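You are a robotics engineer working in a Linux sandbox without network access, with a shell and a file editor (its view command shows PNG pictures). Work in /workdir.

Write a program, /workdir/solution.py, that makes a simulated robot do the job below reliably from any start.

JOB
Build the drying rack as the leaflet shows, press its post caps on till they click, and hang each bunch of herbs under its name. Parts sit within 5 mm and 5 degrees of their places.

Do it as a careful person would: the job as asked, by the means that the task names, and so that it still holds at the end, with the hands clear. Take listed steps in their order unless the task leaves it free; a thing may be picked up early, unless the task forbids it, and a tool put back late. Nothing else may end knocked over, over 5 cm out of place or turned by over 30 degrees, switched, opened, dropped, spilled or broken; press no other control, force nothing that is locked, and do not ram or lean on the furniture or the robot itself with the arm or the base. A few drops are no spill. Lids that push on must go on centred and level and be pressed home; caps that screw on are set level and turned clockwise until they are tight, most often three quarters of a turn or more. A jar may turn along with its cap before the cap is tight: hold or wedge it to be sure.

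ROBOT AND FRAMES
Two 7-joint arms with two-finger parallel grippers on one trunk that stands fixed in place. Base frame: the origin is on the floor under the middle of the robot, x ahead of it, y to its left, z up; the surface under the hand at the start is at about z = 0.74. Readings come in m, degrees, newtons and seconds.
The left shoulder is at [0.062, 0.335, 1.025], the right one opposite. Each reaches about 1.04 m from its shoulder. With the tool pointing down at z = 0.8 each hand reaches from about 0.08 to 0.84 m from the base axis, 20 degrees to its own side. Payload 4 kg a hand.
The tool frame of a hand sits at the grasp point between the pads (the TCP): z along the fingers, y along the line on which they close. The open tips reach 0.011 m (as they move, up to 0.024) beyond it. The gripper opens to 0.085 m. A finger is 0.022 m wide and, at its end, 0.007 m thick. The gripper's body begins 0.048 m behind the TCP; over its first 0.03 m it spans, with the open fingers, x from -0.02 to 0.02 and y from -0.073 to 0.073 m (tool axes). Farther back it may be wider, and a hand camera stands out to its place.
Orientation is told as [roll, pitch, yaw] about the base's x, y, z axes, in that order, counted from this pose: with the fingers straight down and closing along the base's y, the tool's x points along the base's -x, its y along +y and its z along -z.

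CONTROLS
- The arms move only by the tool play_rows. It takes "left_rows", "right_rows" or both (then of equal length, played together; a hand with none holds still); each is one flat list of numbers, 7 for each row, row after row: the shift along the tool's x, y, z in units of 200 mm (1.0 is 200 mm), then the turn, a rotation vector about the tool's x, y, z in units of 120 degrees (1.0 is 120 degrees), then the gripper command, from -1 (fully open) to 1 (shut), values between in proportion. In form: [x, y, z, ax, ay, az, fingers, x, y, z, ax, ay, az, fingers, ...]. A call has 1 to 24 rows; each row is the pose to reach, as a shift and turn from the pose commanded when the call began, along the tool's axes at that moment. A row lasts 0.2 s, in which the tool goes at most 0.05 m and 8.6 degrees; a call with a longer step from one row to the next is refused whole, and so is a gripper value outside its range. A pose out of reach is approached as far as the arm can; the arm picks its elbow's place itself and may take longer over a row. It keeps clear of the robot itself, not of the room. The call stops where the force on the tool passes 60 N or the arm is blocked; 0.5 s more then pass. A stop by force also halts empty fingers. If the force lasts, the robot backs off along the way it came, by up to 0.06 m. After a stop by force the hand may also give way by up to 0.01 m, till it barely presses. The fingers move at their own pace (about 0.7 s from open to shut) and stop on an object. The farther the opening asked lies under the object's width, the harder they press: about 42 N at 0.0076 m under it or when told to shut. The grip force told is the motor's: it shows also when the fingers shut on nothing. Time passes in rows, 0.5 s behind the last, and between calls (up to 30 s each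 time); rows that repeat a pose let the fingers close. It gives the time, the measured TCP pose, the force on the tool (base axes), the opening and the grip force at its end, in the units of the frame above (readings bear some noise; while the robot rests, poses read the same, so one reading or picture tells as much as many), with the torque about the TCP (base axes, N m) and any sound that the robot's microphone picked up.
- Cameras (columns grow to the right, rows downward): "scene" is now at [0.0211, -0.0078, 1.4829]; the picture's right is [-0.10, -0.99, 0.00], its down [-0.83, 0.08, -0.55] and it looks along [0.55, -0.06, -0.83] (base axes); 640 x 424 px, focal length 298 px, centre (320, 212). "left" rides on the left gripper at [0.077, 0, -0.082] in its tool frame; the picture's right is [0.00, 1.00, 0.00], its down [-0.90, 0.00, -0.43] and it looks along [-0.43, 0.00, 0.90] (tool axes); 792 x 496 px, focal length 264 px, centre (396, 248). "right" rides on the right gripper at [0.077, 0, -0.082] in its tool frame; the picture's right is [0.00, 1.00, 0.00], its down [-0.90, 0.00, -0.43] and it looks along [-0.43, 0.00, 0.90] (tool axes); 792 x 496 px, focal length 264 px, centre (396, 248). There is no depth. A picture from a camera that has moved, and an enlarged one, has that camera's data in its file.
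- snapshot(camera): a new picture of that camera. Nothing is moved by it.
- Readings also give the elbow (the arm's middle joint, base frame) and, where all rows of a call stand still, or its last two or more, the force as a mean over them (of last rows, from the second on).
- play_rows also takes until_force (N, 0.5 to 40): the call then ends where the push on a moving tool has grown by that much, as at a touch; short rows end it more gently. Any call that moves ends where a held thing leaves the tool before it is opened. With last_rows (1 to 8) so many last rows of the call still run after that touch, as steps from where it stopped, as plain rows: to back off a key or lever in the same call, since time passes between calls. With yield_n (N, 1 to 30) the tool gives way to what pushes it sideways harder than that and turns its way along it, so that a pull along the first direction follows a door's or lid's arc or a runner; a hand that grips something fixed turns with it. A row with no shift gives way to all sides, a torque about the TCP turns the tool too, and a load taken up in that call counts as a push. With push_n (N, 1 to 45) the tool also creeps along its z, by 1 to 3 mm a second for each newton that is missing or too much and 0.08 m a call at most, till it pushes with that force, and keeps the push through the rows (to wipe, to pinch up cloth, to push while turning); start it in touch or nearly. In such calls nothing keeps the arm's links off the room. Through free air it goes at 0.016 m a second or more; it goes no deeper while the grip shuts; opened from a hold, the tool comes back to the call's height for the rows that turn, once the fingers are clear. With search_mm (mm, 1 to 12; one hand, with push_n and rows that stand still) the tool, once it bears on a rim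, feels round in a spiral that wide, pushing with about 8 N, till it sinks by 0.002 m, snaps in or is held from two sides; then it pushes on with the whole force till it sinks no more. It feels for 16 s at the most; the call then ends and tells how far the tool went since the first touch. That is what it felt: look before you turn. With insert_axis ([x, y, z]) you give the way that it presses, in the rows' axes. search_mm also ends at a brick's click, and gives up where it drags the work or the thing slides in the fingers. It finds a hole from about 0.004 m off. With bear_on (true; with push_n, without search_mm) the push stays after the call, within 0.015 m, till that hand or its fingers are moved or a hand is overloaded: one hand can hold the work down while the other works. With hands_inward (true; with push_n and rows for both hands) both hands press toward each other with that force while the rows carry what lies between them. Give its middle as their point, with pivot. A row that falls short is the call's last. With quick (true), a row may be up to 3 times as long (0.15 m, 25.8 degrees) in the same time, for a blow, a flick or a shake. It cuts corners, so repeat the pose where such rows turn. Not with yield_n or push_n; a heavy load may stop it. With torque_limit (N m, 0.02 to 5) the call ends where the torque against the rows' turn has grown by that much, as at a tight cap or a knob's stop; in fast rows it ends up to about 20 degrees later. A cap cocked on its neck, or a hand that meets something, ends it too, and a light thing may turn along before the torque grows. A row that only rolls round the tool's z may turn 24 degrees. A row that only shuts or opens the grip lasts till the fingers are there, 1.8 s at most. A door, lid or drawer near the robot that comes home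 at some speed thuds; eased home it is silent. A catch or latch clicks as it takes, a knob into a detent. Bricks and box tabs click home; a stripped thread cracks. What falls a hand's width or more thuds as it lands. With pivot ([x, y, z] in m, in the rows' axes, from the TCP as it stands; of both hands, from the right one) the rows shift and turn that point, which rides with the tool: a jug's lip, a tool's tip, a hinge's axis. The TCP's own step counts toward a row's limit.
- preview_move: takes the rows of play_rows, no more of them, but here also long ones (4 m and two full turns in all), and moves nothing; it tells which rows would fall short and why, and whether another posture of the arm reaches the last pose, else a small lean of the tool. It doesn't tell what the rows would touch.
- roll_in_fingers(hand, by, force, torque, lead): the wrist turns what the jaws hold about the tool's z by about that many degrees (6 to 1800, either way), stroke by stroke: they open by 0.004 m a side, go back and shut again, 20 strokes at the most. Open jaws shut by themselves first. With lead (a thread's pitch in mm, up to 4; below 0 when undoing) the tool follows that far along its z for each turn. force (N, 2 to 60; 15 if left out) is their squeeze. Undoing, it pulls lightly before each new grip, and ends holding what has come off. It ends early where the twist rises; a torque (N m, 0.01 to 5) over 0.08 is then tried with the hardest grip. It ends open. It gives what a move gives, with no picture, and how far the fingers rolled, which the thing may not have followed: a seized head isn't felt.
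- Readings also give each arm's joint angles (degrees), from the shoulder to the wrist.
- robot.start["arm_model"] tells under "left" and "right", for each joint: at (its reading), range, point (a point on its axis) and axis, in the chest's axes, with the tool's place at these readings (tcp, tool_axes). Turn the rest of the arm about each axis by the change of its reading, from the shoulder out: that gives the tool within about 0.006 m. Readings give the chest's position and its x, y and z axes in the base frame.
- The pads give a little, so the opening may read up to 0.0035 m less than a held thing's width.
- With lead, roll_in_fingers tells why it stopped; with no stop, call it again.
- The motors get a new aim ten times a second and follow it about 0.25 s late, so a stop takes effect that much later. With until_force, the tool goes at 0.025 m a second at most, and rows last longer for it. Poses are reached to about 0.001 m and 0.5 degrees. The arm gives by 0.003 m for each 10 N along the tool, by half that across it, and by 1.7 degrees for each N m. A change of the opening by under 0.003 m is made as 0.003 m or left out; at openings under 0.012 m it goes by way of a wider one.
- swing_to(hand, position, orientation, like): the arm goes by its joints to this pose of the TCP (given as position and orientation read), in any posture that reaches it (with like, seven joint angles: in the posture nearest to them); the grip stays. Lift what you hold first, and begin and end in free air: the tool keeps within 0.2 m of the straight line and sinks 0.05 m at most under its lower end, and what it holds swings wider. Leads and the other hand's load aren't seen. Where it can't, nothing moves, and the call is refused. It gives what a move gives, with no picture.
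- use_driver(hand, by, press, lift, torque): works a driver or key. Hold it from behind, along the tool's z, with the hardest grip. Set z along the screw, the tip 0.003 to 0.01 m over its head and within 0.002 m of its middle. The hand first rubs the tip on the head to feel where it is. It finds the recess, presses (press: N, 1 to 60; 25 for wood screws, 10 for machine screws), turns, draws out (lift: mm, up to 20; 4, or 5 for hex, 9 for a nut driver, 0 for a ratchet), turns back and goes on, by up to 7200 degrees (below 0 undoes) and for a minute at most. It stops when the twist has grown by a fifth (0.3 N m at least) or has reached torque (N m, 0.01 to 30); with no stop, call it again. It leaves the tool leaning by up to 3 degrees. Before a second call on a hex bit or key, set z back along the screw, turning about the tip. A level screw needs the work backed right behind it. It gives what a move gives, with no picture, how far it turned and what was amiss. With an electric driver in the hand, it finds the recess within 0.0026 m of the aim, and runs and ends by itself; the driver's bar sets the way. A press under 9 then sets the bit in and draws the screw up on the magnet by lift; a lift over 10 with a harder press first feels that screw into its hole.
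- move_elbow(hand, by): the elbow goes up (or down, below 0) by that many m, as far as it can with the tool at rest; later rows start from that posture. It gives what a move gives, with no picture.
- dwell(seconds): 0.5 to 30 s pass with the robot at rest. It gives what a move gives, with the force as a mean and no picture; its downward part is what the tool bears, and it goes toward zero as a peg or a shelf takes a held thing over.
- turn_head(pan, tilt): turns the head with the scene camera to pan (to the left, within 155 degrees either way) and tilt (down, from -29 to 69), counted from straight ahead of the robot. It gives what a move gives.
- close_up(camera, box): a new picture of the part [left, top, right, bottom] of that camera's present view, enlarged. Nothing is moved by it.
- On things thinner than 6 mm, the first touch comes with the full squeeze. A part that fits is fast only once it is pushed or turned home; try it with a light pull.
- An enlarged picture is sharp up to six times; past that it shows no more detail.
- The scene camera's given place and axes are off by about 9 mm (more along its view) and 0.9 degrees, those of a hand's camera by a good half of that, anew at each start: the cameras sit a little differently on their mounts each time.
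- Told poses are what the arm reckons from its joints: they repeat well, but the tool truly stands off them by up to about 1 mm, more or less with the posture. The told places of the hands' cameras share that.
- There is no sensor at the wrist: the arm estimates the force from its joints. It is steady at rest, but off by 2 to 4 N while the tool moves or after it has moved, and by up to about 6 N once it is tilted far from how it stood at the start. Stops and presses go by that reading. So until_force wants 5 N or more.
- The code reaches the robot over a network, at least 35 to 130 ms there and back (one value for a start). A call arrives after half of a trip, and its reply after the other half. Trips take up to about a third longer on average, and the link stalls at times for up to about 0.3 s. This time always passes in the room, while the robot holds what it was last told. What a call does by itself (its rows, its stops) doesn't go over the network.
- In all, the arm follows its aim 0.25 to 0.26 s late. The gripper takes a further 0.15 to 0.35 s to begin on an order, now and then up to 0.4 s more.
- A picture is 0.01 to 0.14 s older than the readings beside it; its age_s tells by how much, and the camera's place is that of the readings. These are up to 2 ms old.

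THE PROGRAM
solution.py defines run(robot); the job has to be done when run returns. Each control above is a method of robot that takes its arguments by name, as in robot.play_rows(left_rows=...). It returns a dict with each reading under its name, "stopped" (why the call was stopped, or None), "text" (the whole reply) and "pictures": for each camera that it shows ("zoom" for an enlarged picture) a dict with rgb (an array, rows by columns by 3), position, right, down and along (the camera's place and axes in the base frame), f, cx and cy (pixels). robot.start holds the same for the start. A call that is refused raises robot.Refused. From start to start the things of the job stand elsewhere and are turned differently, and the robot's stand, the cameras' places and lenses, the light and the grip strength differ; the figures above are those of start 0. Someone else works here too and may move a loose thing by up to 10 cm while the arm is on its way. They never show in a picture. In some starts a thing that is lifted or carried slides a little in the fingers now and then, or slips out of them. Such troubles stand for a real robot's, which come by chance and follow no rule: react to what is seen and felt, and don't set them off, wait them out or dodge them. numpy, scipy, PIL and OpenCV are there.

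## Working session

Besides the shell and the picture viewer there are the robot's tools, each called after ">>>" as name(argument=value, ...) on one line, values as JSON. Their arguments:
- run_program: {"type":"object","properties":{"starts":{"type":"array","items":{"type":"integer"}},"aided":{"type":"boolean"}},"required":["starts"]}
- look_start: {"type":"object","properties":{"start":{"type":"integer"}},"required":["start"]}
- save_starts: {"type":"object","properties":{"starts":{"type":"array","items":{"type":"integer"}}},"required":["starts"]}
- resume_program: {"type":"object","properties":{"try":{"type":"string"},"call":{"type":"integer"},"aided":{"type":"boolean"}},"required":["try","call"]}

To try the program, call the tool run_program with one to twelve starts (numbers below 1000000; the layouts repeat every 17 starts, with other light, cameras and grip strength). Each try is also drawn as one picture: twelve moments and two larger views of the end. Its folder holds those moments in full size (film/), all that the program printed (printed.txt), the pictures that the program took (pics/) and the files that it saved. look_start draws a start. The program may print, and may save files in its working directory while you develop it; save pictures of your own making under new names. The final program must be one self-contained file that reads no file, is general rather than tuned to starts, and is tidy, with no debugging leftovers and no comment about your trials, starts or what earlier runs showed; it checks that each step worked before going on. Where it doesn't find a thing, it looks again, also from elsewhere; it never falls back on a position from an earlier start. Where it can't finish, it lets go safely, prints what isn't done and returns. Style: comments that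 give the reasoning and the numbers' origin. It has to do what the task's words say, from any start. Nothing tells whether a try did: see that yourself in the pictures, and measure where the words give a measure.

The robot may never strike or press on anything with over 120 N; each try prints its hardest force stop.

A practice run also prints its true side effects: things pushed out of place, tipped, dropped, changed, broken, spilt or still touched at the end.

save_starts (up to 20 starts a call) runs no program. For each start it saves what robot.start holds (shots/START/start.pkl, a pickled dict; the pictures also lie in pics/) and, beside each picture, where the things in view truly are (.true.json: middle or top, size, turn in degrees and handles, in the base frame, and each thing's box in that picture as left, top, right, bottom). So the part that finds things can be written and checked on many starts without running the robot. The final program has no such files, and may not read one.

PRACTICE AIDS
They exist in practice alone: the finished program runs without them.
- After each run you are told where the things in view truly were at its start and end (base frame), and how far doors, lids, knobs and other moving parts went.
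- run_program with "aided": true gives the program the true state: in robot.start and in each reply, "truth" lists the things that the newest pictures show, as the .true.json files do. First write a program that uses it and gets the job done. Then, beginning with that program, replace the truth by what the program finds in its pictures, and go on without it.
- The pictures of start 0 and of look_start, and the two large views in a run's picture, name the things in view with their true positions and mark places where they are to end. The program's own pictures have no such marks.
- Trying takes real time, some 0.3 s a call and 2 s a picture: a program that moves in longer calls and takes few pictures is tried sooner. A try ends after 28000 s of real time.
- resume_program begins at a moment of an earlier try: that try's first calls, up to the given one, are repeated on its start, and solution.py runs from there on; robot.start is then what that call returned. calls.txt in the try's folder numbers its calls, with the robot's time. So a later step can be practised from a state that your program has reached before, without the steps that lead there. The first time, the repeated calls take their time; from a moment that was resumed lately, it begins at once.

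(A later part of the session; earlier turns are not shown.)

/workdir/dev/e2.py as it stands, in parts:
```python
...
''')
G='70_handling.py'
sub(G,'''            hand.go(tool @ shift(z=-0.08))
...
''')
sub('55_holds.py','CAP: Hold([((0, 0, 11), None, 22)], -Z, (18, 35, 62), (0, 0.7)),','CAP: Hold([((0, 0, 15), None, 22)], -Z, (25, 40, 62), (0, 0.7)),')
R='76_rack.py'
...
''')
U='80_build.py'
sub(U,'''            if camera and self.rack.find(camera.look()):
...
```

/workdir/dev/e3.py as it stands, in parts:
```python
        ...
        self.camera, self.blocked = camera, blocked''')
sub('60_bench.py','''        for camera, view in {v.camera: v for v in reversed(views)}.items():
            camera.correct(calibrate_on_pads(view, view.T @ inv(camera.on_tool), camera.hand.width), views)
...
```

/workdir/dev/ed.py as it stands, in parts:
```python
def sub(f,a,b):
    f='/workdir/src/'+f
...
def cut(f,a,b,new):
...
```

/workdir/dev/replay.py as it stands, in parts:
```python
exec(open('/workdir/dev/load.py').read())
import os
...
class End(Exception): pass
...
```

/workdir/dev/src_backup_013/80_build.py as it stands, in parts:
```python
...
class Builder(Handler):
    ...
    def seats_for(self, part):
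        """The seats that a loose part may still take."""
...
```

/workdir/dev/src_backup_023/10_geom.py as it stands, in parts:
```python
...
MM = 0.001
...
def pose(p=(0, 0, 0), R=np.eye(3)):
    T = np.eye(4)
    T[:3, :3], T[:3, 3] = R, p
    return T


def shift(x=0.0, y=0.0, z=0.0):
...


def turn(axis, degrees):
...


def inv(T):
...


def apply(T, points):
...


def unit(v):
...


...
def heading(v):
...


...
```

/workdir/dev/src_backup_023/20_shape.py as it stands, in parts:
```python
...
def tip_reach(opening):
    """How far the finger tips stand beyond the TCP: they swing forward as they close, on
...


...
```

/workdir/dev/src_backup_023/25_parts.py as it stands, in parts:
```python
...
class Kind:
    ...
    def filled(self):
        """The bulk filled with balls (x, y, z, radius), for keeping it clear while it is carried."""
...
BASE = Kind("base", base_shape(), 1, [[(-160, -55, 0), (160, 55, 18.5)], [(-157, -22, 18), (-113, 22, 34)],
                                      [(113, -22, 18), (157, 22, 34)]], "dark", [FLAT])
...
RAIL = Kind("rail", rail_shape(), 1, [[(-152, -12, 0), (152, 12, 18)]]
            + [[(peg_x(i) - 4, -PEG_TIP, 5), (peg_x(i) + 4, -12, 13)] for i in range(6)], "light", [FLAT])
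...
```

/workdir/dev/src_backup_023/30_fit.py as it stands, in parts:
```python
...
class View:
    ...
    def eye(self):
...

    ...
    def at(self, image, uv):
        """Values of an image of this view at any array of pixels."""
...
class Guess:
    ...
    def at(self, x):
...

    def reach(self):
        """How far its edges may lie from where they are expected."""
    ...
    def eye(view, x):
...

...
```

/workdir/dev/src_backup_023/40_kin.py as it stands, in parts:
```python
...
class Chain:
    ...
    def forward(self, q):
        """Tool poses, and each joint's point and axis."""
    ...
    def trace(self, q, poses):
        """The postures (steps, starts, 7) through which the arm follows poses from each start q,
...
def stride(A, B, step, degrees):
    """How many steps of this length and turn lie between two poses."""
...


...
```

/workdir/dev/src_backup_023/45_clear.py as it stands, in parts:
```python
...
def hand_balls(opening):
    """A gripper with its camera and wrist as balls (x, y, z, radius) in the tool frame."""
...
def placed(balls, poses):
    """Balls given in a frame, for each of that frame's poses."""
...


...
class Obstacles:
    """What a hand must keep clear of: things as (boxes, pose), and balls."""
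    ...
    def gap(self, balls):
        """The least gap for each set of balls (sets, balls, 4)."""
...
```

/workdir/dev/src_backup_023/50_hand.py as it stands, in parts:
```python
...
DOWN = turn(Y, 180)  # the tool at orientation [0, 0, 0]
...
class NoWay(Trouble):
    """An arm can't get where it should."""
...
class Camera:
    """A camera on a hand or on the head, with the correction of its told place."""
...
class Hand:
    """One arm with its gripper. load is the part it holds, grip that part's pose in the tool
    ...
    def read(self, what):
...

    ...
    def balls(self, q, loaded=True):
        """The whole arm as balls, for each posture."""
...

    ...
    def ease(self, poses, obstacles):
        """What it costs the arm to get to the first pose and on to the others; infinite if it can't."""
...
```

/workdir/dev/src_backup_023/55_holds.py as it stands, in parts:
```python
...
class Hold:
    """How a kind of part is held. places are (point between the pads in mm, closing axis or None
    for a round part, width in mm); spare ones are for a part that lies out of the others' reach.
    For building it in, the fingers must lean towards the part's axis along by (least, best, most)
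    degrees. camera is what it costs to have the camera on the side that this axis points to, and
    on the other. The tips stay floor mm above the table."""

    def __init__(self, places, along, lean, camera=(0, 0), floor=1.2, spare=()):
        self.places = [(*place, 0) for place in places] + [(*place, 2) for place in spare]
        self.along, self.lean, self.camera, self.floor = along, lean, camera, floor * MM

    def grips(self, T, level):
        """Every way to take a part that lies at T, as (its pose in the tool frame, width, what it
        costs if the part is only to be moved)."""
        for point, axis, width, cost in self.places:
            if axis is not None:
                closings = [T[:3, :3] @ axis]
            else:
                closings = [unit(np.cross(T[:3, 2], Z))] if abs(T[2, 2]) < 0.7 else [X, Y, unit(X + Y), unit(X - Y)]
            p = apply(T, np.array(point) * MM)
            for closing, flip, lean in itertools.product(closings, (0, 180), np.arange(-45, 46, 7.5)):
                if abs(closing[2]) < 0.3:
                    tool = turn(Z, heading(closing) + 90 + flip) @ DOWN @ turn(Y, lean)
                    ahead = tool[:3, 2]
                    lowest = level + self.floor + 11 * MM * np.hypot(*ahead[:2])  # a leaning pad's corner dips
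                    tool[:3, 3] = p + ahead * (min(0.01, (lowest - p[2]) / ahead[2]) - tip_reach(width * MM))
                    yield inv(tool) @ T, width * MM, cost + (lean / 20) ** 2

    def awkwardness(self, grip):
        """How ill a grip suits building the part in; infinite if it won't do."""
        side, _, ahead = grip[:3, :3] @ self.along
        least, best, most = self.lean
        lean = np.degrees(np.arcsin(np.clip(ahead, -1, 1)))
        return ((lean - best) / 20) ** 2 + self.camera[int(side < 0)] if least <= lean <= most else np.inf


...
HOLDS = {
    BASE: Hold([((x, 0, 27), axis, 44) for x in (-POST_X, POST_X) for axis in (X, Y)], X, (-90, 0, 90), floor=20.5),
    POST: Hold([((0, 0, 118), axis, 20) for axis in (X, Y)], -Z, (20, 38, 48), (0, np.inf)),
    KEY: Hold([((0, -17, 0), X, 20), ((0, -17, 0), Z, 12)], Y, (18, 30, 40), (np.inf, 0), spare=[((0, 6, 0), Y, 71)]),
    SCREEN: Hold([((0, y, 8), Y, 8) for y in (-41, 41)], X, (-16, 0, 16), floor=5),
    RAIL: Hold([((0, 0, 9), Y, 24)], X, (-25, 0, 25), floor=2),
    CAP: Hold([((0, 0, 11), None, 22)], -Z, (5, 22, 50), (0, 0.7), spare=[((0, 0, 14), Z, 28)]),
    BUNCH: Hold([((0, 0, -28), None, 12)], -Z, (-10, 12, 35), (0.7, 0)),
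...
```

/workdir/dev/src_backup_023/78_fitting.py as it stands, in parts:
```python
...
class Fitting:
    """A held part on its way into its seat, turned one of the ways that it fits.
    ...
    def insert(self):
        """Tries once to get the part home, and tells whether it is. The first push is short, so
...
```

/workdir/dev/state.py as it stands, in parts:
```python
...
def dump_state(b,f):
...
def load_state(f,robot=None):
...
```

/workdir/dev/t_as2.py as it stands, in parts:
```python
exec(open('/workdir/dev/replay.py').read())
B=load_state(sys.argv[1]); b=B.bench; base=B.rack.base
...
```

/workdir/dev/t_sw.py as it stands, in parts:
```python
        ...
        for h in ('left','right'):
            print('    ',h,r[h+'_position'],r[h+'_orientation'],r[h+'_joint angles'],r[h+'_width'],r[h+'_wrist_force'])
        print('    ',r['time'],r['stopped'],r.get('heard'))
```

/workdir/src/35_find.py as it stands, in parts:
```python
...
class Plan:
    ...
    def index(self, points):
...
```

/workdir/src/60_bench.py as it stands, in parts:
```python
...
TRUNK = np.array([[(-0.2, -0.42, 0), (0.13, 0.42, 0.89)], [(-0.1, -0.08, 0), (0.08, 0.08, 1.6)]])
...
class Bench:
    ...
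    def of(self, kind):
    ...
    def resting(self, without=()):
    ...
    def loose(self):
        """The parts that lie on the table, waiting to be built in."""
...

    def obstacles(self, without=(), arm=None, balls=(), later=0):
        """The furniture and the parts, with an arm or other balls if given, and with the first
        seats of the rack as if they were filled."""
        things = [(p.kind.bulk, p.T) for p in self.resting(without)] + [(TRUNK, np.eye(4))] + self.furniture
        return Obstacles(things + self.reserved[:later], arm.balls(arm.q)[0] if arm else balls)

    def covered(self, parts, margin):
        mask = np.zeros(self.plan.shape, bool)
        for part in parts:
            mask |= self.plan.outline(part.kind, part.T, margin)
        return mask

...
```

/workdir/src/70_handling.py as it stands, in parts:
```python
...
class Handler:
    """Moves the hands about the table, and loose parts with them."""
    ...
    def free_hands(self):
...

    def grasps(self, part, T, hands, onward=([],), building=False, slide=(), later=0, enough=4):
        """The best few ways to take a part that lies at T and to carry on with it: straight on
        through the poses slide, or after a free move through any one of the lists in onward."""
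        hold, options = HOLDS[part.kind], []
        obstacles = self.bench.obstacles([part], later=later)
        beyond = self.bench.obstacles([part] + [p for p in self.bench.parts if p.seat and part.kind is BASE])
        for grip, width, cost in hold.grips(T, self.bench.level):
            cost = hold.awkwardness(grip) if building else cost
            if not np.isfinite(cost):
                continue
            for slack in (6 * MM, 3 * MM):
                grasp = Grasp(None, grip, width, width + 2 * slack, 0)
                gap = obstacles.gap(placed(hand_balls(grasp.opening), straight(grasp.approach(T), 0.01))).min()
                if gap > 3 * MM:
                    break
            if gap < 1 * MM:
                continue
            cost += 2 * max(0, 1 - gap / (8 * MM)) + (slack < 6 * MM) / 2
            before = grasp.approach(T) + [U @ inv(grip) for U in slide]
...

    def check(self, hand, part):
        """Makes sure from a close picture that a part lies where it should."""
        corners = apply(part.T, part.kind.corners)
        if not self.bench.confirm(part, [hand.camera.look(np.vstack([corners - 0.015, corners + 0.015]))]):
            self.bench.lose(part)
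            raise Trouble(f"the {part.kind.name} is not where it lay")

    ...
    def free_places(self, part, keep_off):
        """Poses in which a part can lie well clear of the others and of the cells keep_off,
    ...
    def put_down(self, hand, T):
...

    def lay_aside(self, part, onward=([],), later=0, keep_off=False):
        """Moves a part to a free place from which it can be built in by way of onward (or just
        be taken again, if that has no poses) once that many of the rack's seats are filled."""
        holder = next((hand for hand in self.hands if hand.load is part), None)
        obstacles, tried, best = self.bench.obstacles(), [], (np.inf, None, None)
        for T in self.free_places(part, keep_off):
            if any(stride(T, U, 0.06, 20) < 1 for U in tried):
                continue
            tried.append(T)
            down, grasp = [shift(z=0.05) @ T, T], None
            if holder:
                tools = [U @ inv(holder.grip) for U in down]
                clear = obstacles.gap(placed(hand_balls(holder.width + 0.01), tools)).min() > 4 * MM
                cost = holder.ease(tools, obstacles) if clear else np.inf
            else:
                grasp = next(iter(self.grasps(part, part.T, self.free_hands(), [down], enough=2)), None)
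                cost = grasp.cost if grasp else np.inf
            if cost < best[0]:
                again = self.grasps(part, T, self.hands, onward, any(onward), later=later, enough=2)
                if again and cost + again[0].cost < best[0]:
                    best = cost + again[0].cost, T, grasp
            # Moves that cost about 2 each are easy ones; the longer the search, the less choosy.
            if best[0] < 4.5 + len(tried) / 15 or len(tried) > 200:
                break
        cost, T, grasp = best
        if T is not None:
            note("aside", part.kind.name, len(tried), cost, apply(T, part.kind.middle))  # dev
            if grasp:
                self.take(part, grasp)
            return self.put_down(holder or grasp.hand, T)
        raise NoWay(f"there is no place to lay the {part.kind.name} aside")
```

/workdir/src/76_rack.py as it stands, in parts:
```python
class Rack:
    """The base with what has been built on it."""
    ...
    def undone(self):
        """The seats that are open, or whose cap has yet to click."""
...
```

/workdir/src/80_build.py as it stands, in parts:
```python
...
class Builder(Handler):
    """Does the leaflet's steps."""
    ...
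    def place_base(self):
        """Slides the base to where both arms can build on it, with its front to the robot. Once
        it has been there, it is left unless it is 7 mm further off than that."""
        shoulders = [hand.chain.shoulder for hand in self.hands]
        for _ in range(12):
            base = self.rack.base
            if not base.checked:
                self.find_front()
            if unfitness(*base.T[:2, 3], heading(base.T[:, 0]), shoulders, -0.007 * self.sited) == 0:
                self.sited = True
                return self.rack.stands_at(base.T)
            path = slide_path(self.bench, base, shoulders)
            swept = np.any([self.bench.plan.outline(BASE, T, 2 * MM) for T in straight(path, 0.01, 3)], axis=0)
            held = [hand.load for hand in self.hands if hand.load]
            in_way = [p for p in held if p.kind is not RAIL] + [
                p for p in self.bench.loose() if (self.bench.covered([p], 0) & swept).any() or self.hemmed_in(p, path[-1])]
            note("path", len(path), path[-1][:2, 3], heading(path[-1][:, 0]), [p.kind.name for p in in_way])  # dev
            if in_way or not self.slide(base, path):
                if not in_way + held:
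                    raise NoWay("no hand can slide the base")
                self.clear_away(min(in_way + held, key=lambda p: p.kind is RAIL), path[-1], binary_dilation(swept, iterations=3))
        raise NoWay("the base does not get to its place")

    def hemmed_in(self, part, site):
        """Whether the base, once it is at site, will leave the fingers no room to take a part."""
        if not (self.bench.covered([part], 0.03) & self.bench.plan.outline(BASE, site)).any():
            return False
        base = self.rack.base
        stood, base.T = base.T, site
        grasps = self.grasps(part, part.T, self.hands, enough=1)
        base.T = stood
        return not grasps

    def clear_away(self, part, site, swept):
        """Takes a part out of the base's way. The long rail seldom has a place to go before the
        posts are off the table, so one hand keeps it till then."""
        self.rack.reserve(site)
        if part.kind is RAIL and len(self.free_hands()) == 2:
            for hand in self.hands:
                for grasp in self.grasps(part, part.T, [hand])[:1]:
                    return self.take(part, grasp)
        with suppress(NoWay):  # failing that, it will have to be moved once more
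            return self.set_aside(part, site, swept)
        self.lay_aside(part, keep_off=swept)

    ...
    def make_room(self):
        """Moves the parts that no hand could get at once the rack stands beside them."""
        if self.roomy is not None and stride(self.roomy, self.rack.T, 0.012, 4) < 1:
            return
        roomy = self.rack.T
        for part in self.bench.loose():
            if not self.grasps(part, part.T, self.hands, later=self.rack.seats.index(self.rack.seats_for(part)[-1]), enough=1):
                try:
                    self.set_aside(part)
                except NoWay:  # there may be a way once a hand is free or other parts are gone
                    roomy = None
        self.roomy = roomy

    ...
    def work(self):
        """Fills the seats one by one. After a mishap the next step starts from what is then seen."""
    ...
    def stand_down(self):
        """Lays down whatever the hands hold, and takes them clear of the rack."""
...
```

```bash
cd /workdir/dev && cat > /tmp/e1.py <<'EOF'
import sys; sys.path.insert(0,'/workdir/dev')
from ed import sub, cut
cut('55_holds.py','    def grips(self','    def awkwardness','''    def grips(self, T, level, building=False):
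        """Every way to take a part that lies at T, to build it in or only to move it, as (its pose
        in the tool frame, width, cost)."""
        for point, axis, width in self.places + ([] if building else self.spare):
            if axis is not None:
                closings = [T[:3, :3] @ axis]
            else:
                closings = [unit(np.cross(T[:3, 2], Z))] if abs(T[2, 2]) < 0.7 else [X, Y, unit(X + Y), unit(X - Y)]
            p = apply(T, np.array(point) * MM)
            for closing, flip, lean in itertools.product(closings, (0, 180), np.arange(-45, 46, 7.5)):
                if abs(closing[2]) < 0.3:
                    tool = turn(Z, heading(closing) + 90 + flip) @ DOWN @ turn(Y, lean)
                    ahead = tool[:3, 2]
                    lowest = level + self.floor + 11 * MM * np.hypot(*ahead[:2])  # a leaning pad's corner dips
                    tool[:3, 3] = p + ahead * (min(0.01, (lowest - p[2]) / ahead[2]) - tip_reach(width * MM))
                    grip = inv(tool) @ T
                    cost = self.awkwardness(grip) if building else (lean / 20) ** 2 + 2 * any(point is s[0] for s in self.spare)
                    if np.isfinite(cost):
                        yield grip, width * MM, cost

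''')
sub('55_holds.py','''        self.places = [(*place, 0) for place in places] + [(*place, 2) for place in spare]
''','''        self.places, self.spare = places, list(spare)
''')
sub('55_holds.py',"spare ones are for a part that lies out of the others' reach.","spare ones are for moving a part that the others can't get at.")
sub('55_holds.py','''(20, 38, 48), (0, np.inf)),''','''(20, 38, 48), (0, np.inf),
               spare=[((0, 0, z), axis, 20) for z in (60, 180) for axis in (X, Y)]),''')
sub('55_holds.py','''(-25, 0, 25), floor=2),''','''(-25, 0, 25), floor=2, spare=[((x, 0, 9), Y, 24) for x in (-39, 39)]),''')
sub('55_holds.py','''(0, 0.7), spare=[((0, 0, 14), Z, 28)]),''','''(0, 0.7), spare=[((0, 0, 14), Z, 28)]),''')
cut('60_bench.py','    def obstacles(self','    def covered','''    def obstacles(self, without=(), arm=None, balls=(), also=()):
        """The furniture and the parts, with an arm or other balls if given, and also other (boxes, pose)."""
        things = [(p.kind.bulk, p.T) for p in self.resting(without)] + [(TRUNK, np.eye(4))] + self.furniture
        return Obstacles(things + list(also), arm.balls(arm.q)[0] if arm else balls)

    def near(self, kind, T, margin):
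        """The loose parts within a margin of where a kind of part would lie at T."""
        outline = self.plan.outline(kind, T, margin)
        return [p for p in self.loose() if (self.covered([p], 0) & outline).any()]

''')
sub('70_handling.py','''building=False, slide=(), later=0, enough=4):
        """The best few ways to take a part that lies at T and to carry on with it: straight on
        through the poses slide, or after a free move through any one of the lists in onward."""
        hold, options = HOLDS[part.kind], []
        obstacles = self.bench.obstacles([part], later=later)
''','''building=False, slide=(), among=None, enough=4):
        """The best few ways to take a part that lies at T and to carry on with it: straight on
        through the poses slide, or after a free move through any one of the lists in onward.
        among are the obstacles about it, if other than the present ones."""
        obstacles, options = among or self.bench.obstacles([part]), []
''')
sub('70_handling.py','''        for grip, width, cost in hold.grips(T, self.bench.level):
            cost = hold.awkwardness(grip) if building else cost
            if not np.isfinite(cost):
                continue
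''','''        for grip, width, cost in HOLDS[part.kind].grips(T, self.bench.level, building):
''')
sub('70_handling.py','''    def check(self, hand, part):''','''    def within_reach(self, part, without=(), also=()):
        """Whether a hand can take a part, without some others and with also some (boxes, pose) about it."""
        return bool(self.grasps(part, part.T, self.hands, among=self.bench.obstacles([part, *without], also=also), enough=1))

    def hemmed_in(self, mover, T):
        """The parts that can be taken now, but no longer once mover lies at T."""
        return [p for p in self.bench.near(mover.kind, T, 0.04) if p is not mover
                and not self.within_reach(p, [mover], [(mover.kind.bulk, T)]) and self.within_reach(p)]

    def check(self, hand, part):''')
cut('70_handling.py','    def lay_aside(self',None,'''    def lay_aside(self, part, onward=([],), later=0, keep_off=False):
        """Moves a part to a free place from which it can be built in by way of onward (or just
        be taken again, if that has no poses) once that many of the rack's seats are filled.
        If a neighbour leaves the fingers no room, that one is moved instead."""
        bench = self.bench
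        holder = next((hand for hand in self.hands if hand.load is part), None)
        if not holder and not self.within_reach(part):
            for other in bench.near(part.kind, part.T, 0.06):
                if other is not part and self.within_reach(part, [other]) and self.within_reach(other):
                    return self.lay_aside(other, keep_off=keep_off | bench.covered([part], 0.04))
            raise NoWay(f"no hand can get at the {part.kind.name}")
        obstacles, among = bench.obstacles(), bench.obstacles([part], also=bench.reserved[:later])
        tried, best = [], (np.inf, None, None)
        for T in self.free_places(part, keep_off):
            if any(stride(T, U, 0.06, 20) < 1 for U in tried):
                continue
            tried.append(T)
            down, grasp = [shift(z=0.05) @ T, T], None
            if holder:
                tools = [U @ inv(holder.grip) for U in down]
                clear = obstacles.gap(placed(hand_balls(holder.width + 0.01), tools)).min() > 4 * MM
                cost = holder.ease(tools, obstacles) if clear else np.inf
            else:
                grasp = next(iter(self.grasps(part, part.T, self.free_hands(), [down], enough=2)), None)
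                cost = grasp.cost if grasp else np.inf
            if cost < best[0]:
                again = self.grasps(part, T, self.hands, onward, any(onward), among=among, enough=2)
                if again and cost + again[0].cost < best[0] and not self.hemmed_in(part, T):
                    best = cost + again[0].cost, T, grasp
            # Moves that cost about 2 each are easy ones; the longer the search, the less choosy.
            if best[0] < 4.5 + len(tried) / 15 or len(tried) > 200:
                break
        cost, T, grasp = best
        if T is None:
            raise NoWay(f"there is no place to lay the {part.kind.name} aside")
        note("aside", part.kind.name, len(tried), cost, apply(T, part.kind.middle))  # dev
        if grasp:
            self.take(part, grasp)
        self.put_down(holder or grasp.hand, T)


''')
cut('80_build.py','    def hemmed_in','    def clear_away','')
sub('80_build.py','''            in_way = [p for p in held if p.kind is not RAIL] + [
                p for p in self.bench.loose() if (self.bench.covered([p], 0) & swept).any() or self.hemmed_in(p, path[-1])]
''','''            in_way = [p for p in held if p.kind is not RAIL] + [p for p in self.bench.loose() if (self.bench.covered([p], 0) & swept).any()]
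            in_way = in_way or self.hemmed_in(base, path[-1])
''')
sub('80_build.py','''            if not self.grasps(part, part.T, self.hands, later=self.rack.seats.index(self.rack.seats_for(part)[-1]), enough=1):
''','''            if not self.within_reach(part, also=self.bench.reserved[:self.rack.seats.index(self.rack.seats_for(part)[-1])]):
''')
EOF
python3 /tmp/e1.py && cd /workdir && python3 dev/build.py dev troubles=12 && python3 dev/names.py
cat > dev/t_sim.py <<'EOF'
"""plans a whole job from a state with all moves made true by fiat: finds dead ends in the planning"""
exec(open('/workdir/dev/replay.py').read())
import traceback
def fake(B):
    b=B.bench
    class R:
        class Refused(Exception): pass
        def __getattr__(s,n): raise End(n)
    B.body.robot=R()
    def setq(h,q):
        T=h.chain.forward(q)[0][0]; B.body.reading[h.name+'_joint angles']=list(q); h.tool=T
    def play(s,poses,**o):
        steps,strain=s.chain.trace(s.q,poses)
        if not np.isfinite(strain[0]): note('  (strained)',s.name,steps[-1,0])
        setq(s,steps[-1,0]); s.tool=poses[-1]
        B.body.reading[s.name+'_width']=max(s.opening,s.want if getattr(s,'want',0) else 0)
    Hand.play=play
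    Hand.swing=lambda s,q:setq(s,q)
    Hand.press=lambda s,w,m:True
    Camera.look=lambda s,p=None:s
    Handler.check=lambda s,h,p:None
    take=Handler.take
    def t(s,part,grasp,then=None):
        grasp.hand.want=grasp.width; take(s,part,grasp,then)
    Handler.take=t
    lg=Hand.let_go
    def l(s): s.want=0; lg(s)
    Hand.let_go=l
    Rack.find=lambda s,v:s.T
    Rack.holds=lambda s,*a:True
    Fitting.holds=lambda s:True
    Fitting.measure=lambda s,*a,**k:None
    def ff(s): 
        base=s.rack.base; base.checked=True
        if base.T[:3,1]@base.middle<0: base.T=base.T@turn(Z,180)
    Builder.find_front=ff
class Stop(Exception): pass
tr=[0]; log=[]
def note(*a):
    if a[0] in('TROUBLE','aside','path','  (strained)') or (a[0]=='watch' and a[2] is None): log.append(' '.join(str(round(float(x),2) if isinstance(x,(float,np.floating)) else x) for x in a))
    if a[0]=='TROUBLE':
        tr[0]+=1
        if tr[0]>7: raise Stop()
def checkpoint(b): pass
def show(*a): pass
B=load_state(sys.argv[1]); fake(B); b=B.bench
for h in B.hands: h.want=h.gripped if h.load else 0
if len(sys.argv)>2:  # someone moves a loose thing
    rng=np.random.default_rng(int(sys.argv[2]))
    for k in range(int(sys.argv[3]) if len(sys.argv)>3 else 1):
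      for _ in range(500):
        p=rng.choice(b.resting()) if rng.random()>0.25 else b.of(BASE)[0]; a=rng.uniform(0,2*np.pi); r=rng.uniform(0.05,0.1)
        T=shift(r*np.cos(a),r*np.sin(a))@pose(p.middle)@turn(Z,rng.uniform(-5,5))@pose(-p.middle)@p.T
        o=b.plan.outline(p.kind,T,3*MM)
        if not (o&(~b.top|b.covered(b.resting([p]),0))).any(): log.append(f'moved {p.kind.name} {p.middle} by {r*np.cos(a):.2f},{r*np.sin(a):.2f}'); p.T=T; break
B.sited=False
t0=time.time()
try: B.work(); B.stand_down(); res='OK'
except (Stop,Trouble) as e: res=f'FAIL {e} at {B.rack.undone()[0].name}'; dump_state(B,f'/tmp/fail_{"_".join(sys.argv[1:]).replace("/","_")}.pkl') if False else None
except Exception: res='CRASH '+traceback.format_exc()
print('==',*sys.argv[1:],res,round(time.time()-t0),'s\n   '+'\n   '.join(log))
EOF
nproc; ls runs/025_start63/state_*; ls dev/*.pkl
```

```text
2653 lines
undefined set()
unused ['_get', '_none', '_io', '_os', 'persistent_id', 'persistent_load', '_js']
unknown self attrs set()
unread attrs {'wood'}
2
runs/025_start63/state_0.pkl
runs/025_start63/state_32.pkl
dev/ba.pkl
dev/s1.pkl
dev/s10.pkl
dev/s12.pkl
dev/s13.pkl
dev/s7.pkl
dev/s9.pkl
```

```bash
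cd /workdir && ls src dev runs | head -150 && wc -l src/* && cat dev/t_sim.py
```

```text
dev:
ba.pkl
ba.py
ba2.py
ba3.py
build.py
e1.py
e2.py
e3.py
ed.py
f.sh
load.py
mini.py
models0.py
mont.py
n.sh
names.py
o.sh
old_fit.py
old_shape.py
ortho.py
pad.py
pic.py
replay.py
s1.pkl
s10.pkl
s12.pkl
s13.pkl
s7.pkl
s9.pkl
show.py
src_backup_013
src_backup_016
src_backup_020
src_backup_023
state.py
stats.py
t_as.py
t_as2.py
t_c.py
t_cap.py
t_e.py
t_e2.py
t_e3.py
t_elbow.py
t_h.py
t_holds.py
t_k.py
t_k2.py
t_k3.py
t_key.py
t_kin.py
t_l.py
t_lab.py
t_p2.py
t_pad.py
t_pad2.py
t_pad3.py
t_park.py
t_plan.py
t_pr.py
t_reach.py
t_sim.py
t_st.py
t_sv.py
t_sw.py
t_w.py
t_way.py
tail.py
truth.py
x_survey.py

runs:
002_start0
003_start3
004_start3
005_start3
006_start3
008_start1
008_start10
008_start11
008_start12
008_start13
008_start16
008_start5
008_start7
008_start9
009_start5
010_start1
010_start10
010_start11
010_start12
010_start13
010_start16
010_start7
010_start9
011_start0
012_start0
013_start0
014_start0
015_start0
016_start0
016_start1
016_start7
016_start9
017_start0
017_start1
017_start7
017_start9
018_start1
018_start2
018_start3
018_start4
019_start1
019_start2
019_start3
019_start4
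020_start22
020_start24
020_start26
020_start27
020_start28
020_start29
020_start32
020_start33
021_start26
022_start26
023_start34
023_start36
023_start39
023_start40
023_start42
023_start47
023_start48
023_start50
024_start39
025_start39
025_start48
025_start52
025_start54
025_start55
025_start58
025_start60
025_start61
025_start62
025_start63
025_start66
025_start67

src:
    79 src/10_geom.py
   122 src/20_shape.py
   168 src/25_parts.py
   229 src/30_fit.py
   237 src/35_find.py
   115 src/40_kin.py
    52 src/45_clear.py
   344 src/50_hand.py
   102 src/55_holds.py
   179 src/60_bench.py
   285 src/70_handling.py
    51 src/75_site.py
    97 src/76_rack.py
   185 src/78_fitting.py
   319 src/80_build.py
  2564 total
"""plans a whole job from a state with all moves made true by fiat: finds dead ends in the planning"""
exec(open('/workdir/dev/replay.py').read())
import traceback
def fake(B):
    b=B.bench
    class R:
        class Refused(Exception): pass
        def __getattr__(s,n): raise End(n)
    B.body.robot=R()
    def setq(h,q):
        T=h.chain.forward(q)[0][0]; B.body.reading[h.name+'_joint angles']=list(q); h.tool=T
    def play(s,poses,**o):
        steps,strain=s.chain.trace(s.q,poses)
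        if not np.isfinite(strain[0]): note('  (strained)',s.name,steps[-1,0])
        setq(s,steps[-1,0]); s.tool=poses[-1]
        B.body.reading[s.name+'_width']=max(s.opening,s.want if getattr(s,'want',0) else 0)
    Hand.play=play
    Hand.swing=lambda s,q:setq(s,q)
    Hand.press=lambda s,w,m:True
    Camera.look=lambda s,p=None:s
    Handler.check=lambda s,h,p:None
    take=Handler.take
    def t(s,part,grasp,then=None):
        grasp.hand.want=grasp.width; take(s,part,grasp,then)
    Handler.take=t
    lg=Hand.let_go
    def l(s): s.want=0; lg(s)
    Hand.let_go=l
    Rack.find=lambda s,v:s.T
    Rack.holds=lambda s,*a:True
    Fitting.holds=lambda s:True
    Fitting.measure=lambda s,*a,**k:None
    def ff(s): 
        base=s.rack.base; base.checked=True
        if base.T[:3,1]@base.middle<0: base.T=base.T@turn(Z,180)
    Builder.find_front=ff
class Stop(Exception): pass
tr=[0]; log=[]
def note(*a):
    if a[0] in('TROUBLE','aside','path','  (strained)') or (a[0]=='watch' and a[2] is None): log.append(' '.join(str(round(float(x),2) if isinstance(x,(float,np.floating)) else x) for x in a))
    if a[0]=='TROUBLE':
        tr[0]+=1
        if tr[0]>7: raise Stop()
def checkpoint(b): pass
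def show(*a): pass
B=load_state(sys.argv[1]); fake(B); b=B.bench
for h in B.hands: h.want=h.gripped if h.load else 0
if len(sys.argv)>2:  # someone moves a loose thing
    rng=np.random.default_rng(int(sys.argv[2]))
    for k in range(int(sys.argv[3]) if len(sys.argv)>3 else 1):
      for _ in range(500):
        p=rng.choice(b.resting()) if rng.random()>0.25 else b.of(BASE)[0]; a=rng.uniform(0,2*np.pi); r=rng.uniform(0.05,0.1)
        T=shift(r*np.cos(a),r*np.sin(a))@pose(p.middle)@turn(Z,rng.uniform(-5,5))@pose(-p.middle)@p.T
        o=b.plan.outline(p.kind,T,3*MM)
        if not (o&(~b.top|b.covered(b.resting([p]),0))).any(): log.append(f'moved {p.kind.name} {p.middle} by {r*np.cos(a):.2f},{r*np.sin(a):.2f}'); p.T=T; break
B.sited=False
t0=time.time()
try: B.work(); B.stand_down(); res='OK'
except (Stop,Trouble) as e: res=f'FAIL {e} at {B.rack.undone()[0].name}'; dump_state(B,f'/tmp/fail_{"_".join(sys.argv[1:]).replace("/","_")}.pkl') if False else None
except Exception: res='CRASH '+traceback.format_exc()
print('==',*sys.argv[1:],res,round(time.time()-t0),'s\n   '+'\n   '.join(log))
```

```bash
cd /workdir && cat src/55_holds* src/60_bench*
```

```text
# ---------------------------------------------------------------- how the parts are held, and where they go

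class Hold:
    """How a kind of part is held. places are (point between the pads in mm, closing axis or None
    for a round part, width in mm); spare ones are for moving a part that the others can't get at.
    For building it in, the fingers must lean towards the part's axis along by (least, best, most)
    degrees. camera is what it costs to have the camera on the side that this axis points to, and
    on the other. The tips stay floor mm above the table."""

    def __init__(self, places, along, lean, camera=(0, 0), floor=1.2, spare=()):
        self.places, self.spare = places, list(spare)
        self.along, self.lean, self.camera, self.floor = along, lean, camera, floor * MM

    def grips(self, T, level, building=False):
        """Every way to take a part that lies at T, to build it in or only to move it, as (its pose
        in the tool frame, width, cost)."""
        for point, axis, width in self.places + ([] if building else self.spare):
            if axis is not None:
                closings = [T[:3, :3] @ axis]
            else:
                closings = [unit(np.cross(T[:3, 2], Z))] if abs(T[2, 2]) < 0.7 else [X, Y, unit(X + Y), unit(X - Y)]
            p = apply(T, np.array(point) * MM)
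            for closing, flip, lean in itertools.product(closings, (0, 180), np.arange(-45, 46, 7.5)):
                if abs(closing[2]) < 0.3:
                    tool = turn(Z, heading(closing) + 90 + flip) @ DOWN @ turn(Y, lean)
                    ahead = tool[:3, 2]
                    lowest = level + self.floor + 11 * MM * np.hypot(*ahead[:2])  # a leaning pad's corner dips
                    tool[:3, 3] = p + ahead * (min(0.01, (lowest - p[2]) / ahead[2]) - tip_reach(width * MM))
                    grip = inv(tool) @ T
                    cost = self.awkwardness(grip) if building else (lean / 20) ** 2 + 2 * any(point is s[0] for s in self.spare)
                    if np.isfinite(cost):
                        yield grip, width * MM, cost

    def awkwardness(self, grip):
        """How ill a grip suits building the part in; infinite if it won't do."""
        side, _, ahead = grip[:3, :3] @ self.along
        least, best, most = self.lean
        lean = np.degrees(np.arcsin(np.clip(ahead, -1, 1)))
        return ((lean - best) / 20) ** 2 + self.camera[int(side < 0)] if least <= lean <= most else np.inf


# The leans keep the hand off the rack and let its camera see the joint.
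HOLDS = {
    BASE: Hold([((x, 0, 27), axis, 44) for x in (-POST_X, POST_X) for axis in (X, Y)], X, (-90, 0, 90), floor=20.5),
    POST: Hold([((0, 0, 118), axis, 20) for axis in (X, Y)], -Z, (20, 38, 48), (0, np.inf),
               spare=[((0, 0, z), axis, 20) for z in (60, 180) for axis in (X, Y)]),
    KEY: Hold([((0, -17, 0), X, 20), ((0, -17, 0), Z, 12)], Y, (18, 30, 40), (np.inf, 0), spare=[((0, 6, 0), Y, 71)]),
    SCREEN: Hold([((0, y, 8), Y, 8) for y in (-41, 41)], X, (-16, 0, 16), floor=5),
    RAIL: Hold([((0, 0, 9), Y, 24)], X, (-25, 0, 25), floor=2, spare=[((x, 0, 9), Y, 24) for x in (-39, 39)]),
    CAP: Hold([((0, 0, 11), None, 22)], -Z, (5, 22, 50), (0, 0.7), spare=[((0, 0, 14), Z, 28)]),
    BUNCH: Hold([((0, 0, -28), None, 12)], -Z, (-10, 12, 35), (0.7, 0)),
}


# For each kind: the parts that it meets; how far in (mm) it has to be for a picture to tell that it
# has found its joint; and how far short of home it may be let go, since some drop the rest of the way.
FITS = {POST: ((BASE,), 8, 3), KEY: ((BASE, POST), 7, 2.2), SCREEN: ((POST,), 42, 4),
        RAIL: ((POST,), 10, 3), CAP: ((POST, RAIL), 6, 2), BUNCH: ((RAIL,), 8, 2)}


class Seat:
    """A place in the rack, in mm. The part goes the last depth mm along way, first meeting the
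    rack at the joints, and is then still high by drop: a bunch is lowered from there, and a cap is
    let go to be pressed. It may be turned by any of turns about axis."""

    def __init__(self, name, kind, place, way, depth, joints, turns=(0, 180), axis=Z, drop=0.0):
        self.name, self.kind, self.T, self.way = name, kind, pose(np.array(place) * MM), way
        self.depth, self.joints, self.drop = depth * MM, np.array(joints) * MM, drop * MM
        self.turns = [turn(axis, angle) for angle in turns]
        self.hosts, self.entry, self.slack = FITS[kind][0], FITS[kind][1] * MM, FITS[kind][2] * MM
        self.release = self.T if kind is BUNCH else self.before(0)

    def before(self, distance):
        """The part's pose in the rack's frame, that far short of the end of its way in."""
        return pose(self.drop * Z - distance * self.way) @ self.T

    def course(self):
        """Its poses from 40 mm before the joint to where it is let go."""
        return [self.before(self.depth + 0.04), self.before(0), self.release]


def leaflet():
    """The seats in the leaflet's order."""
    sides = (("left", -POST_X), ("right", POST_X))
    top, shoulder = SOCKET_FLOOR + POST_TIP, SOCKET_FLOOR + POST_SHOULDER
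    tips = [(x, 0, top) for _, x in sides]
    seats = [Seat(f"the {side} post", POST, (x, 0, SOCKET_FLOOR), -Z, SOCKET_TOP - SOCKET_FLOOR, [(x, 0, SOCKET_TOP)])
             for side, x in sides]
    for name, z in zip(("lower", "upper"), SOCKET_FLOOR + np.array(KEY_HOLES)):
        seats += [Seat(f"the {name} {side} key", KEY, (x, -10, z), Y, 42, [(x, -10, z)], axis=Y) for side, x in sides]
        seats.append(Seat(f"the {name} screen", SCREEN, (0, 0, z + 6), -Z, top - z - 6, tips))
    seats.append(Seat("the rail", RAIL, (0, 0, shoulder), -Z, top - shoulder, tips, turns=(0,)))
    z = shoulder + RAIL_HEIGHT
    # Pads that hold a cap about its middle reach 3 mm past its mouth, so it is let go 5 mm above the rail.
    seats += [Seat(f"the {side} cap", CAP, (x, 0, z), -Z, top - z - 5, [(x, 0, top)], range(0, 360, 45), drop=5) for side, x in sides]
    # The leaflet has the loops 29 mm before the rail's middle line. A loop's top corner comes to
    # rest on the peg when its middle is 7.8 mm under the peg's axis.
    z = shoulder + RAIL_HEIGHT / 2
    return seats + [Seat(f"the bunch for peg {i + 1}", BUNCH, (x, -29, z - 7.8), Y, PEG_TIP - 29, [(x, -PEG_TIP, z)], drop=7.8)
                    for i, x in enumerate(map(peg_x, range(6)))]


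# ---------------------------------------------------------------- the table and what lies on it

# The robot's own trunk with its deck, and the mast that carries its head.
TRUNK = np.array([[(-0.2, -0.42, 0), (0.13, 0.42, 0.89)], [(-0.1, -0.08, 0), (0.08, 0.08, 1.6)]])


class Part:
    """One part of the kit at the pose T. Once it is built in, seat is its pose in the rack's frame."""

    def __init__(self, kind, T):
        self.kind, self.T, self.seat = kind, T, None
        self.colour = None    # of a bunch's flowers, or of each of the rail's labels
        self.tried = []       # the hands and grips by which it has been taken where it lies
        self.fittings = 0     # how often it has been offered to the rack in its present grip
        self.balked = []      # the hands that have failed to build it in
        self.checked = False  # for the base: whether its front has been told from its back
        self.clicked = False  # for a cap: whether it has been heard to snap on

    @property
    def middle(self):
        return apply(self.T, self.kind.middle)


class Bench:
    """What is known of the table and the parts."""

    def __init__(self, body):
        self.body, self.parts, self.level = body, [], TABLE
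        self.plan = self.top = None  # a grid over the table, and the cells where its top is open
        self.reserved = []           # the room that each seat of the rack will take, as (boxes, pose)
        self.furniture = []          # as (boxes, pose) too
        self.last_seen = None        # where the part lost last had been

    def lose(self, part):
        self.parts.remove(part)
        self.last_seen = part.middle

    def of(self, kind):
        return [p for p in self.parts if p.kind is kind]

    def resting(self, without=()):
        held = [hand.load for hand in self.body.hands]
        return [p for p in self.parts if p not in held and p not in without]

    def loose(self):
        """The parts that lie on the table, waiting to be built in."""
        return [p for p in self.resting() if p.kind is not BASE and not p.seat]

    def shapes(self, without=()):
        return [(p.kind.shape, p.T) for p in self.resting(without)]

    def carried(self):
        return [(hand.load.kind.shape, hand.tool @ hand.grip) for hand in self.body.hands if hand.load]

    def obstacles(self, without=(), arm=None, balls=(), also=()):
        """The furniture and the parts, with an arm or other balls if given, and also other (boxes, pose)."""
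        things = [(p.kind.bulk, p.T) for p in self.resting(without)] + [(TRUNK, np.eye(4))] + self.furniture
        return Obstacles(things + list(also), arm.balls(arm.q)[0] if arm else balls)

    def near(self, kind, T, margin):
        """The loose parts within a margin of where a kind of part would lie at T."""
        outline = self.plan.outline(kind, T, margin)
        return [p for p in self.loose() if (self.covered([p], 0) & outline).any()]

    def covered(self, parts, margin):
        mask = np.zeros(self.plan.shape, bool)
        for part in parts:
            mask |= self.plan.outline(part.kind, part.T, margin)
        return mask

    def bare(self, views, plan):
        """The cells in wide stretches (50 cm2) of bare table."""
        mask = colours(views, plan.points(self.level), of="things").reshape(plan.shape) < 0.3
        patches = label(binary_opening(mask, iterations=2))[0]
        mask = (patches > 0) & (np.bincount(patches.ravel())[patches] * plan.cell ** 2 > 0.005)
        if not mask.any():
            raise Trouble("no table is in view")
        return mask

    def sketch(self, view):
        """Takes the table's corners from a view of the head camera. Until the parts are known,
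        all that lies on it counts as 50 mm high, and its back as taken by the leaflet."""
        plan = Plan((0.15, -1.0), (1.4, 1.0), 5 * MM)
        lo, hi = np.percentile(plan.point(np.argwhere(self.bare([view], plan))), (0.3, 99.7), axis=0)
        self.plan = Plan(lo - 0.04, hi + 0.04, 3 * MM)
        self.furniture = [(np.array([[(lo[0], -2, 0), (2, 2, self.level + 0.05)], [(hi[0], -2, 0), (2, 2, 2)],
                                     [(lo[0] + 0.4, -2, 0), (2, (lo[1] + hi[1]) / 2, self.level + 0.26)]]), np.eye(4))]
        return lo, hi

    def furnish(self, views):
        """Takes the open table top from the hands' views. What ends it short of the wall is the
        leaflet, which becomes a row of boxes. It is 0.31 m tall and leans back by over 30 degrees."""
        plan = self.plan
        seen = self.bare(views, plan) | self.covered(self.parts, 5 * MM)
        taken = binary_opening(hull(seen) & ~seen, np.ones((15, 15)))  # patches over 45 mm wide
        self.top = hull(seen) & (np.cumsum(taken, axis=0) == 0)
        ends = np.where(self.top, np.arange(plan.shape[0])[:, None], 0).max(0)
        front, wall = plan.point(np.argwhere(self.top).min(0))[0], plan.point((ends.max(), 0))[0]
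        # The finger tips have to come close to the table, so its box ends 8 mm lower.
        self.furniture = [(np.array([[(front, -2, 0), (2, 2, self.level - 8 * MM)], [(wall, -2, 0), (2, 2, 2)]]), np.eye(4))]
        for i, strip in enumerate(np.array_split(np.flatnonzero(self.top.sum(0) > 0.3 / plan.cell), 48)):
            (x, y0, _), (_, y1, _) = plan.point([(ends[strip].min(), strip[0]), (0, strip[-1] + 1)])
            if x < wall - 0.03:  # the first reaches on over the next table, which has a leaflet too
                box = [(0, y0 if i else -2, 0), (0.2, y1, 0.33)]
                self.furniture.append((np.array([box]), shift(x, 0, self.level) @ turn(Y, 28)))

    def things(self, views):
        """A map of how surely something lies on each cell, apart from the rack."""
        standing = [(p.kind.shape, p.T) for p in self.resting() if p.seat is not None]
        things = colours(views, self.plan.points(self.level + 0.01), standing, "things").reshape(self.plan.shape)
        return np.where(self.top, np.nan_to_num(things, nan=0.3), np.nan).astype(np.float32)

    def missing(self):
        return [kind for kind in KINDS if len(self.of(kind)) < kind.count]

    def search(self, views, tumbled=False):
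        """Looks in these views for the parts that are missing; tumbled ones may lie on any side."""
        things = self.things(views)
        for kind in self.missing():
            things[self.covered(self.resting(), 4 * MM)] = 0.3
            rests = kind.rests if tumbled else kind.rests[:1]
            for T in spot(kind, rests, views, self.plan, things, self.level, self.shapes(), kind.count - len(self.of(kind))):
                part = Part(kind, T)
                part.colour = flowers(T, views) if kind is BUNCH else labels(T, views) if kind is RAIL else None
                self.parts.append(part)

    def calibrate(self, views, parts, mm):
        """Fits parts and cameras together. A hand's camera may only turn about its TCP, since it is
        already set on the pads."""
        cameras = {v.camera: Guess(None, np.eye(4), spread(0.3, 0.25), inv(v.camera.on_tool)) for v in views}
        guesses = [lying(p.kind, p.T, mm, mm / 3, 1.5) for p in parts]
        fit(guesses, views, self.shapes(parts), cameras)
        for camera, guess in cameras.items():
            camera.mount = camera.mount @ guess.T
            note("camera", camera.name, untwist(camera.mount) / spread(1, 1), np.array([g.share for g in guesses]))  # dev
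        for part, guess in zip(parts, guesses):
            part.T = guess.T
        self.level = np.median([apply(p.T, p.kind.corners)[:, 2].min() for p in parts])

    def take_stock(self, views):
        """Finds the kit in the hands' first views, and by it their cameras' places."""
        for hand in self.body.hands:
            hand.camera.correct(calibrate_on_pads(hand.camera, views), views)
        for view in views:
            tones(view)
        for camera, change in reconcile(views, self.plan.points(self.level + 8 * MM)[::3]).items():
            camera.correct(change, views)
            note("rough", camera.name, untwist(camera.mount) / spread(1, 1))  # dev
        self.top = hull(self.bare(views, self.plan))
        things = self.things(views)
        rough = []
        for kind in (BASE, SCREEN):
            poses = [place @ kind.rests[0] for place in candidates(kind, kind.rests[0], self.plan, things, self.level, 4)]
            rough += [Part(kind, T) for T in sorted(poses, key=lambda T: -likeness(kind, T, views))[:kind.count]]
        if not rough:
            raise Trouble("no kit is in view")
        self.calibrate(views, rough, 3.0)
        self.search(views)
        self.calibrate(views, [p for p in self.parts if p.kind.length > 0.2] or rough, 1.0)

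    def confirm(self, part, views):
        """Fits a lying part anew in close views, and tells whether it is still there. Its edges show
        that even where glare takes its colour. A right pose finds over half of them, and for a long
        part, whose sides also match when it has moved along them, over two thirds."""
        kind, others = part.kind, self.shapes([part])
        score, guess = settle(kind, part.T, views, others, 2.0)
        if guess.share < 0.7:  # it may lie another way round, or have fallen onto another part
            tries = [settle(kind, T, views, others, 2.0) for T in look_alikes(kind, part.T)[1:]]
            if kind.length > 0.2:
                tries.append(settle(kind, shift(z=5 * MM) @ part.T, views, others, 3.0, height=4.0, tilt=2.0))
            note("others", guess.share, np.array([t[1].share for t in tries]))  # dev
            score, guess = max([(score, guess)] + [t for t in tries if t[1].share > guess.share + 0.08], key=lambda t: t[1].share)
        note("confirm", part.kind.name, score, guess.share, guess.shown, untwist(inv(part.T) @ guess.T) / spread(1, 1))  # dev
        least = 0.62 if kind.length > 0.2 else 0.45 if score > LIKELY else 0.6
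        there = guess.share > least and (score > LIKELY or guess.shown > 30)
        if there:
            part.T = guess.T
        return there
```

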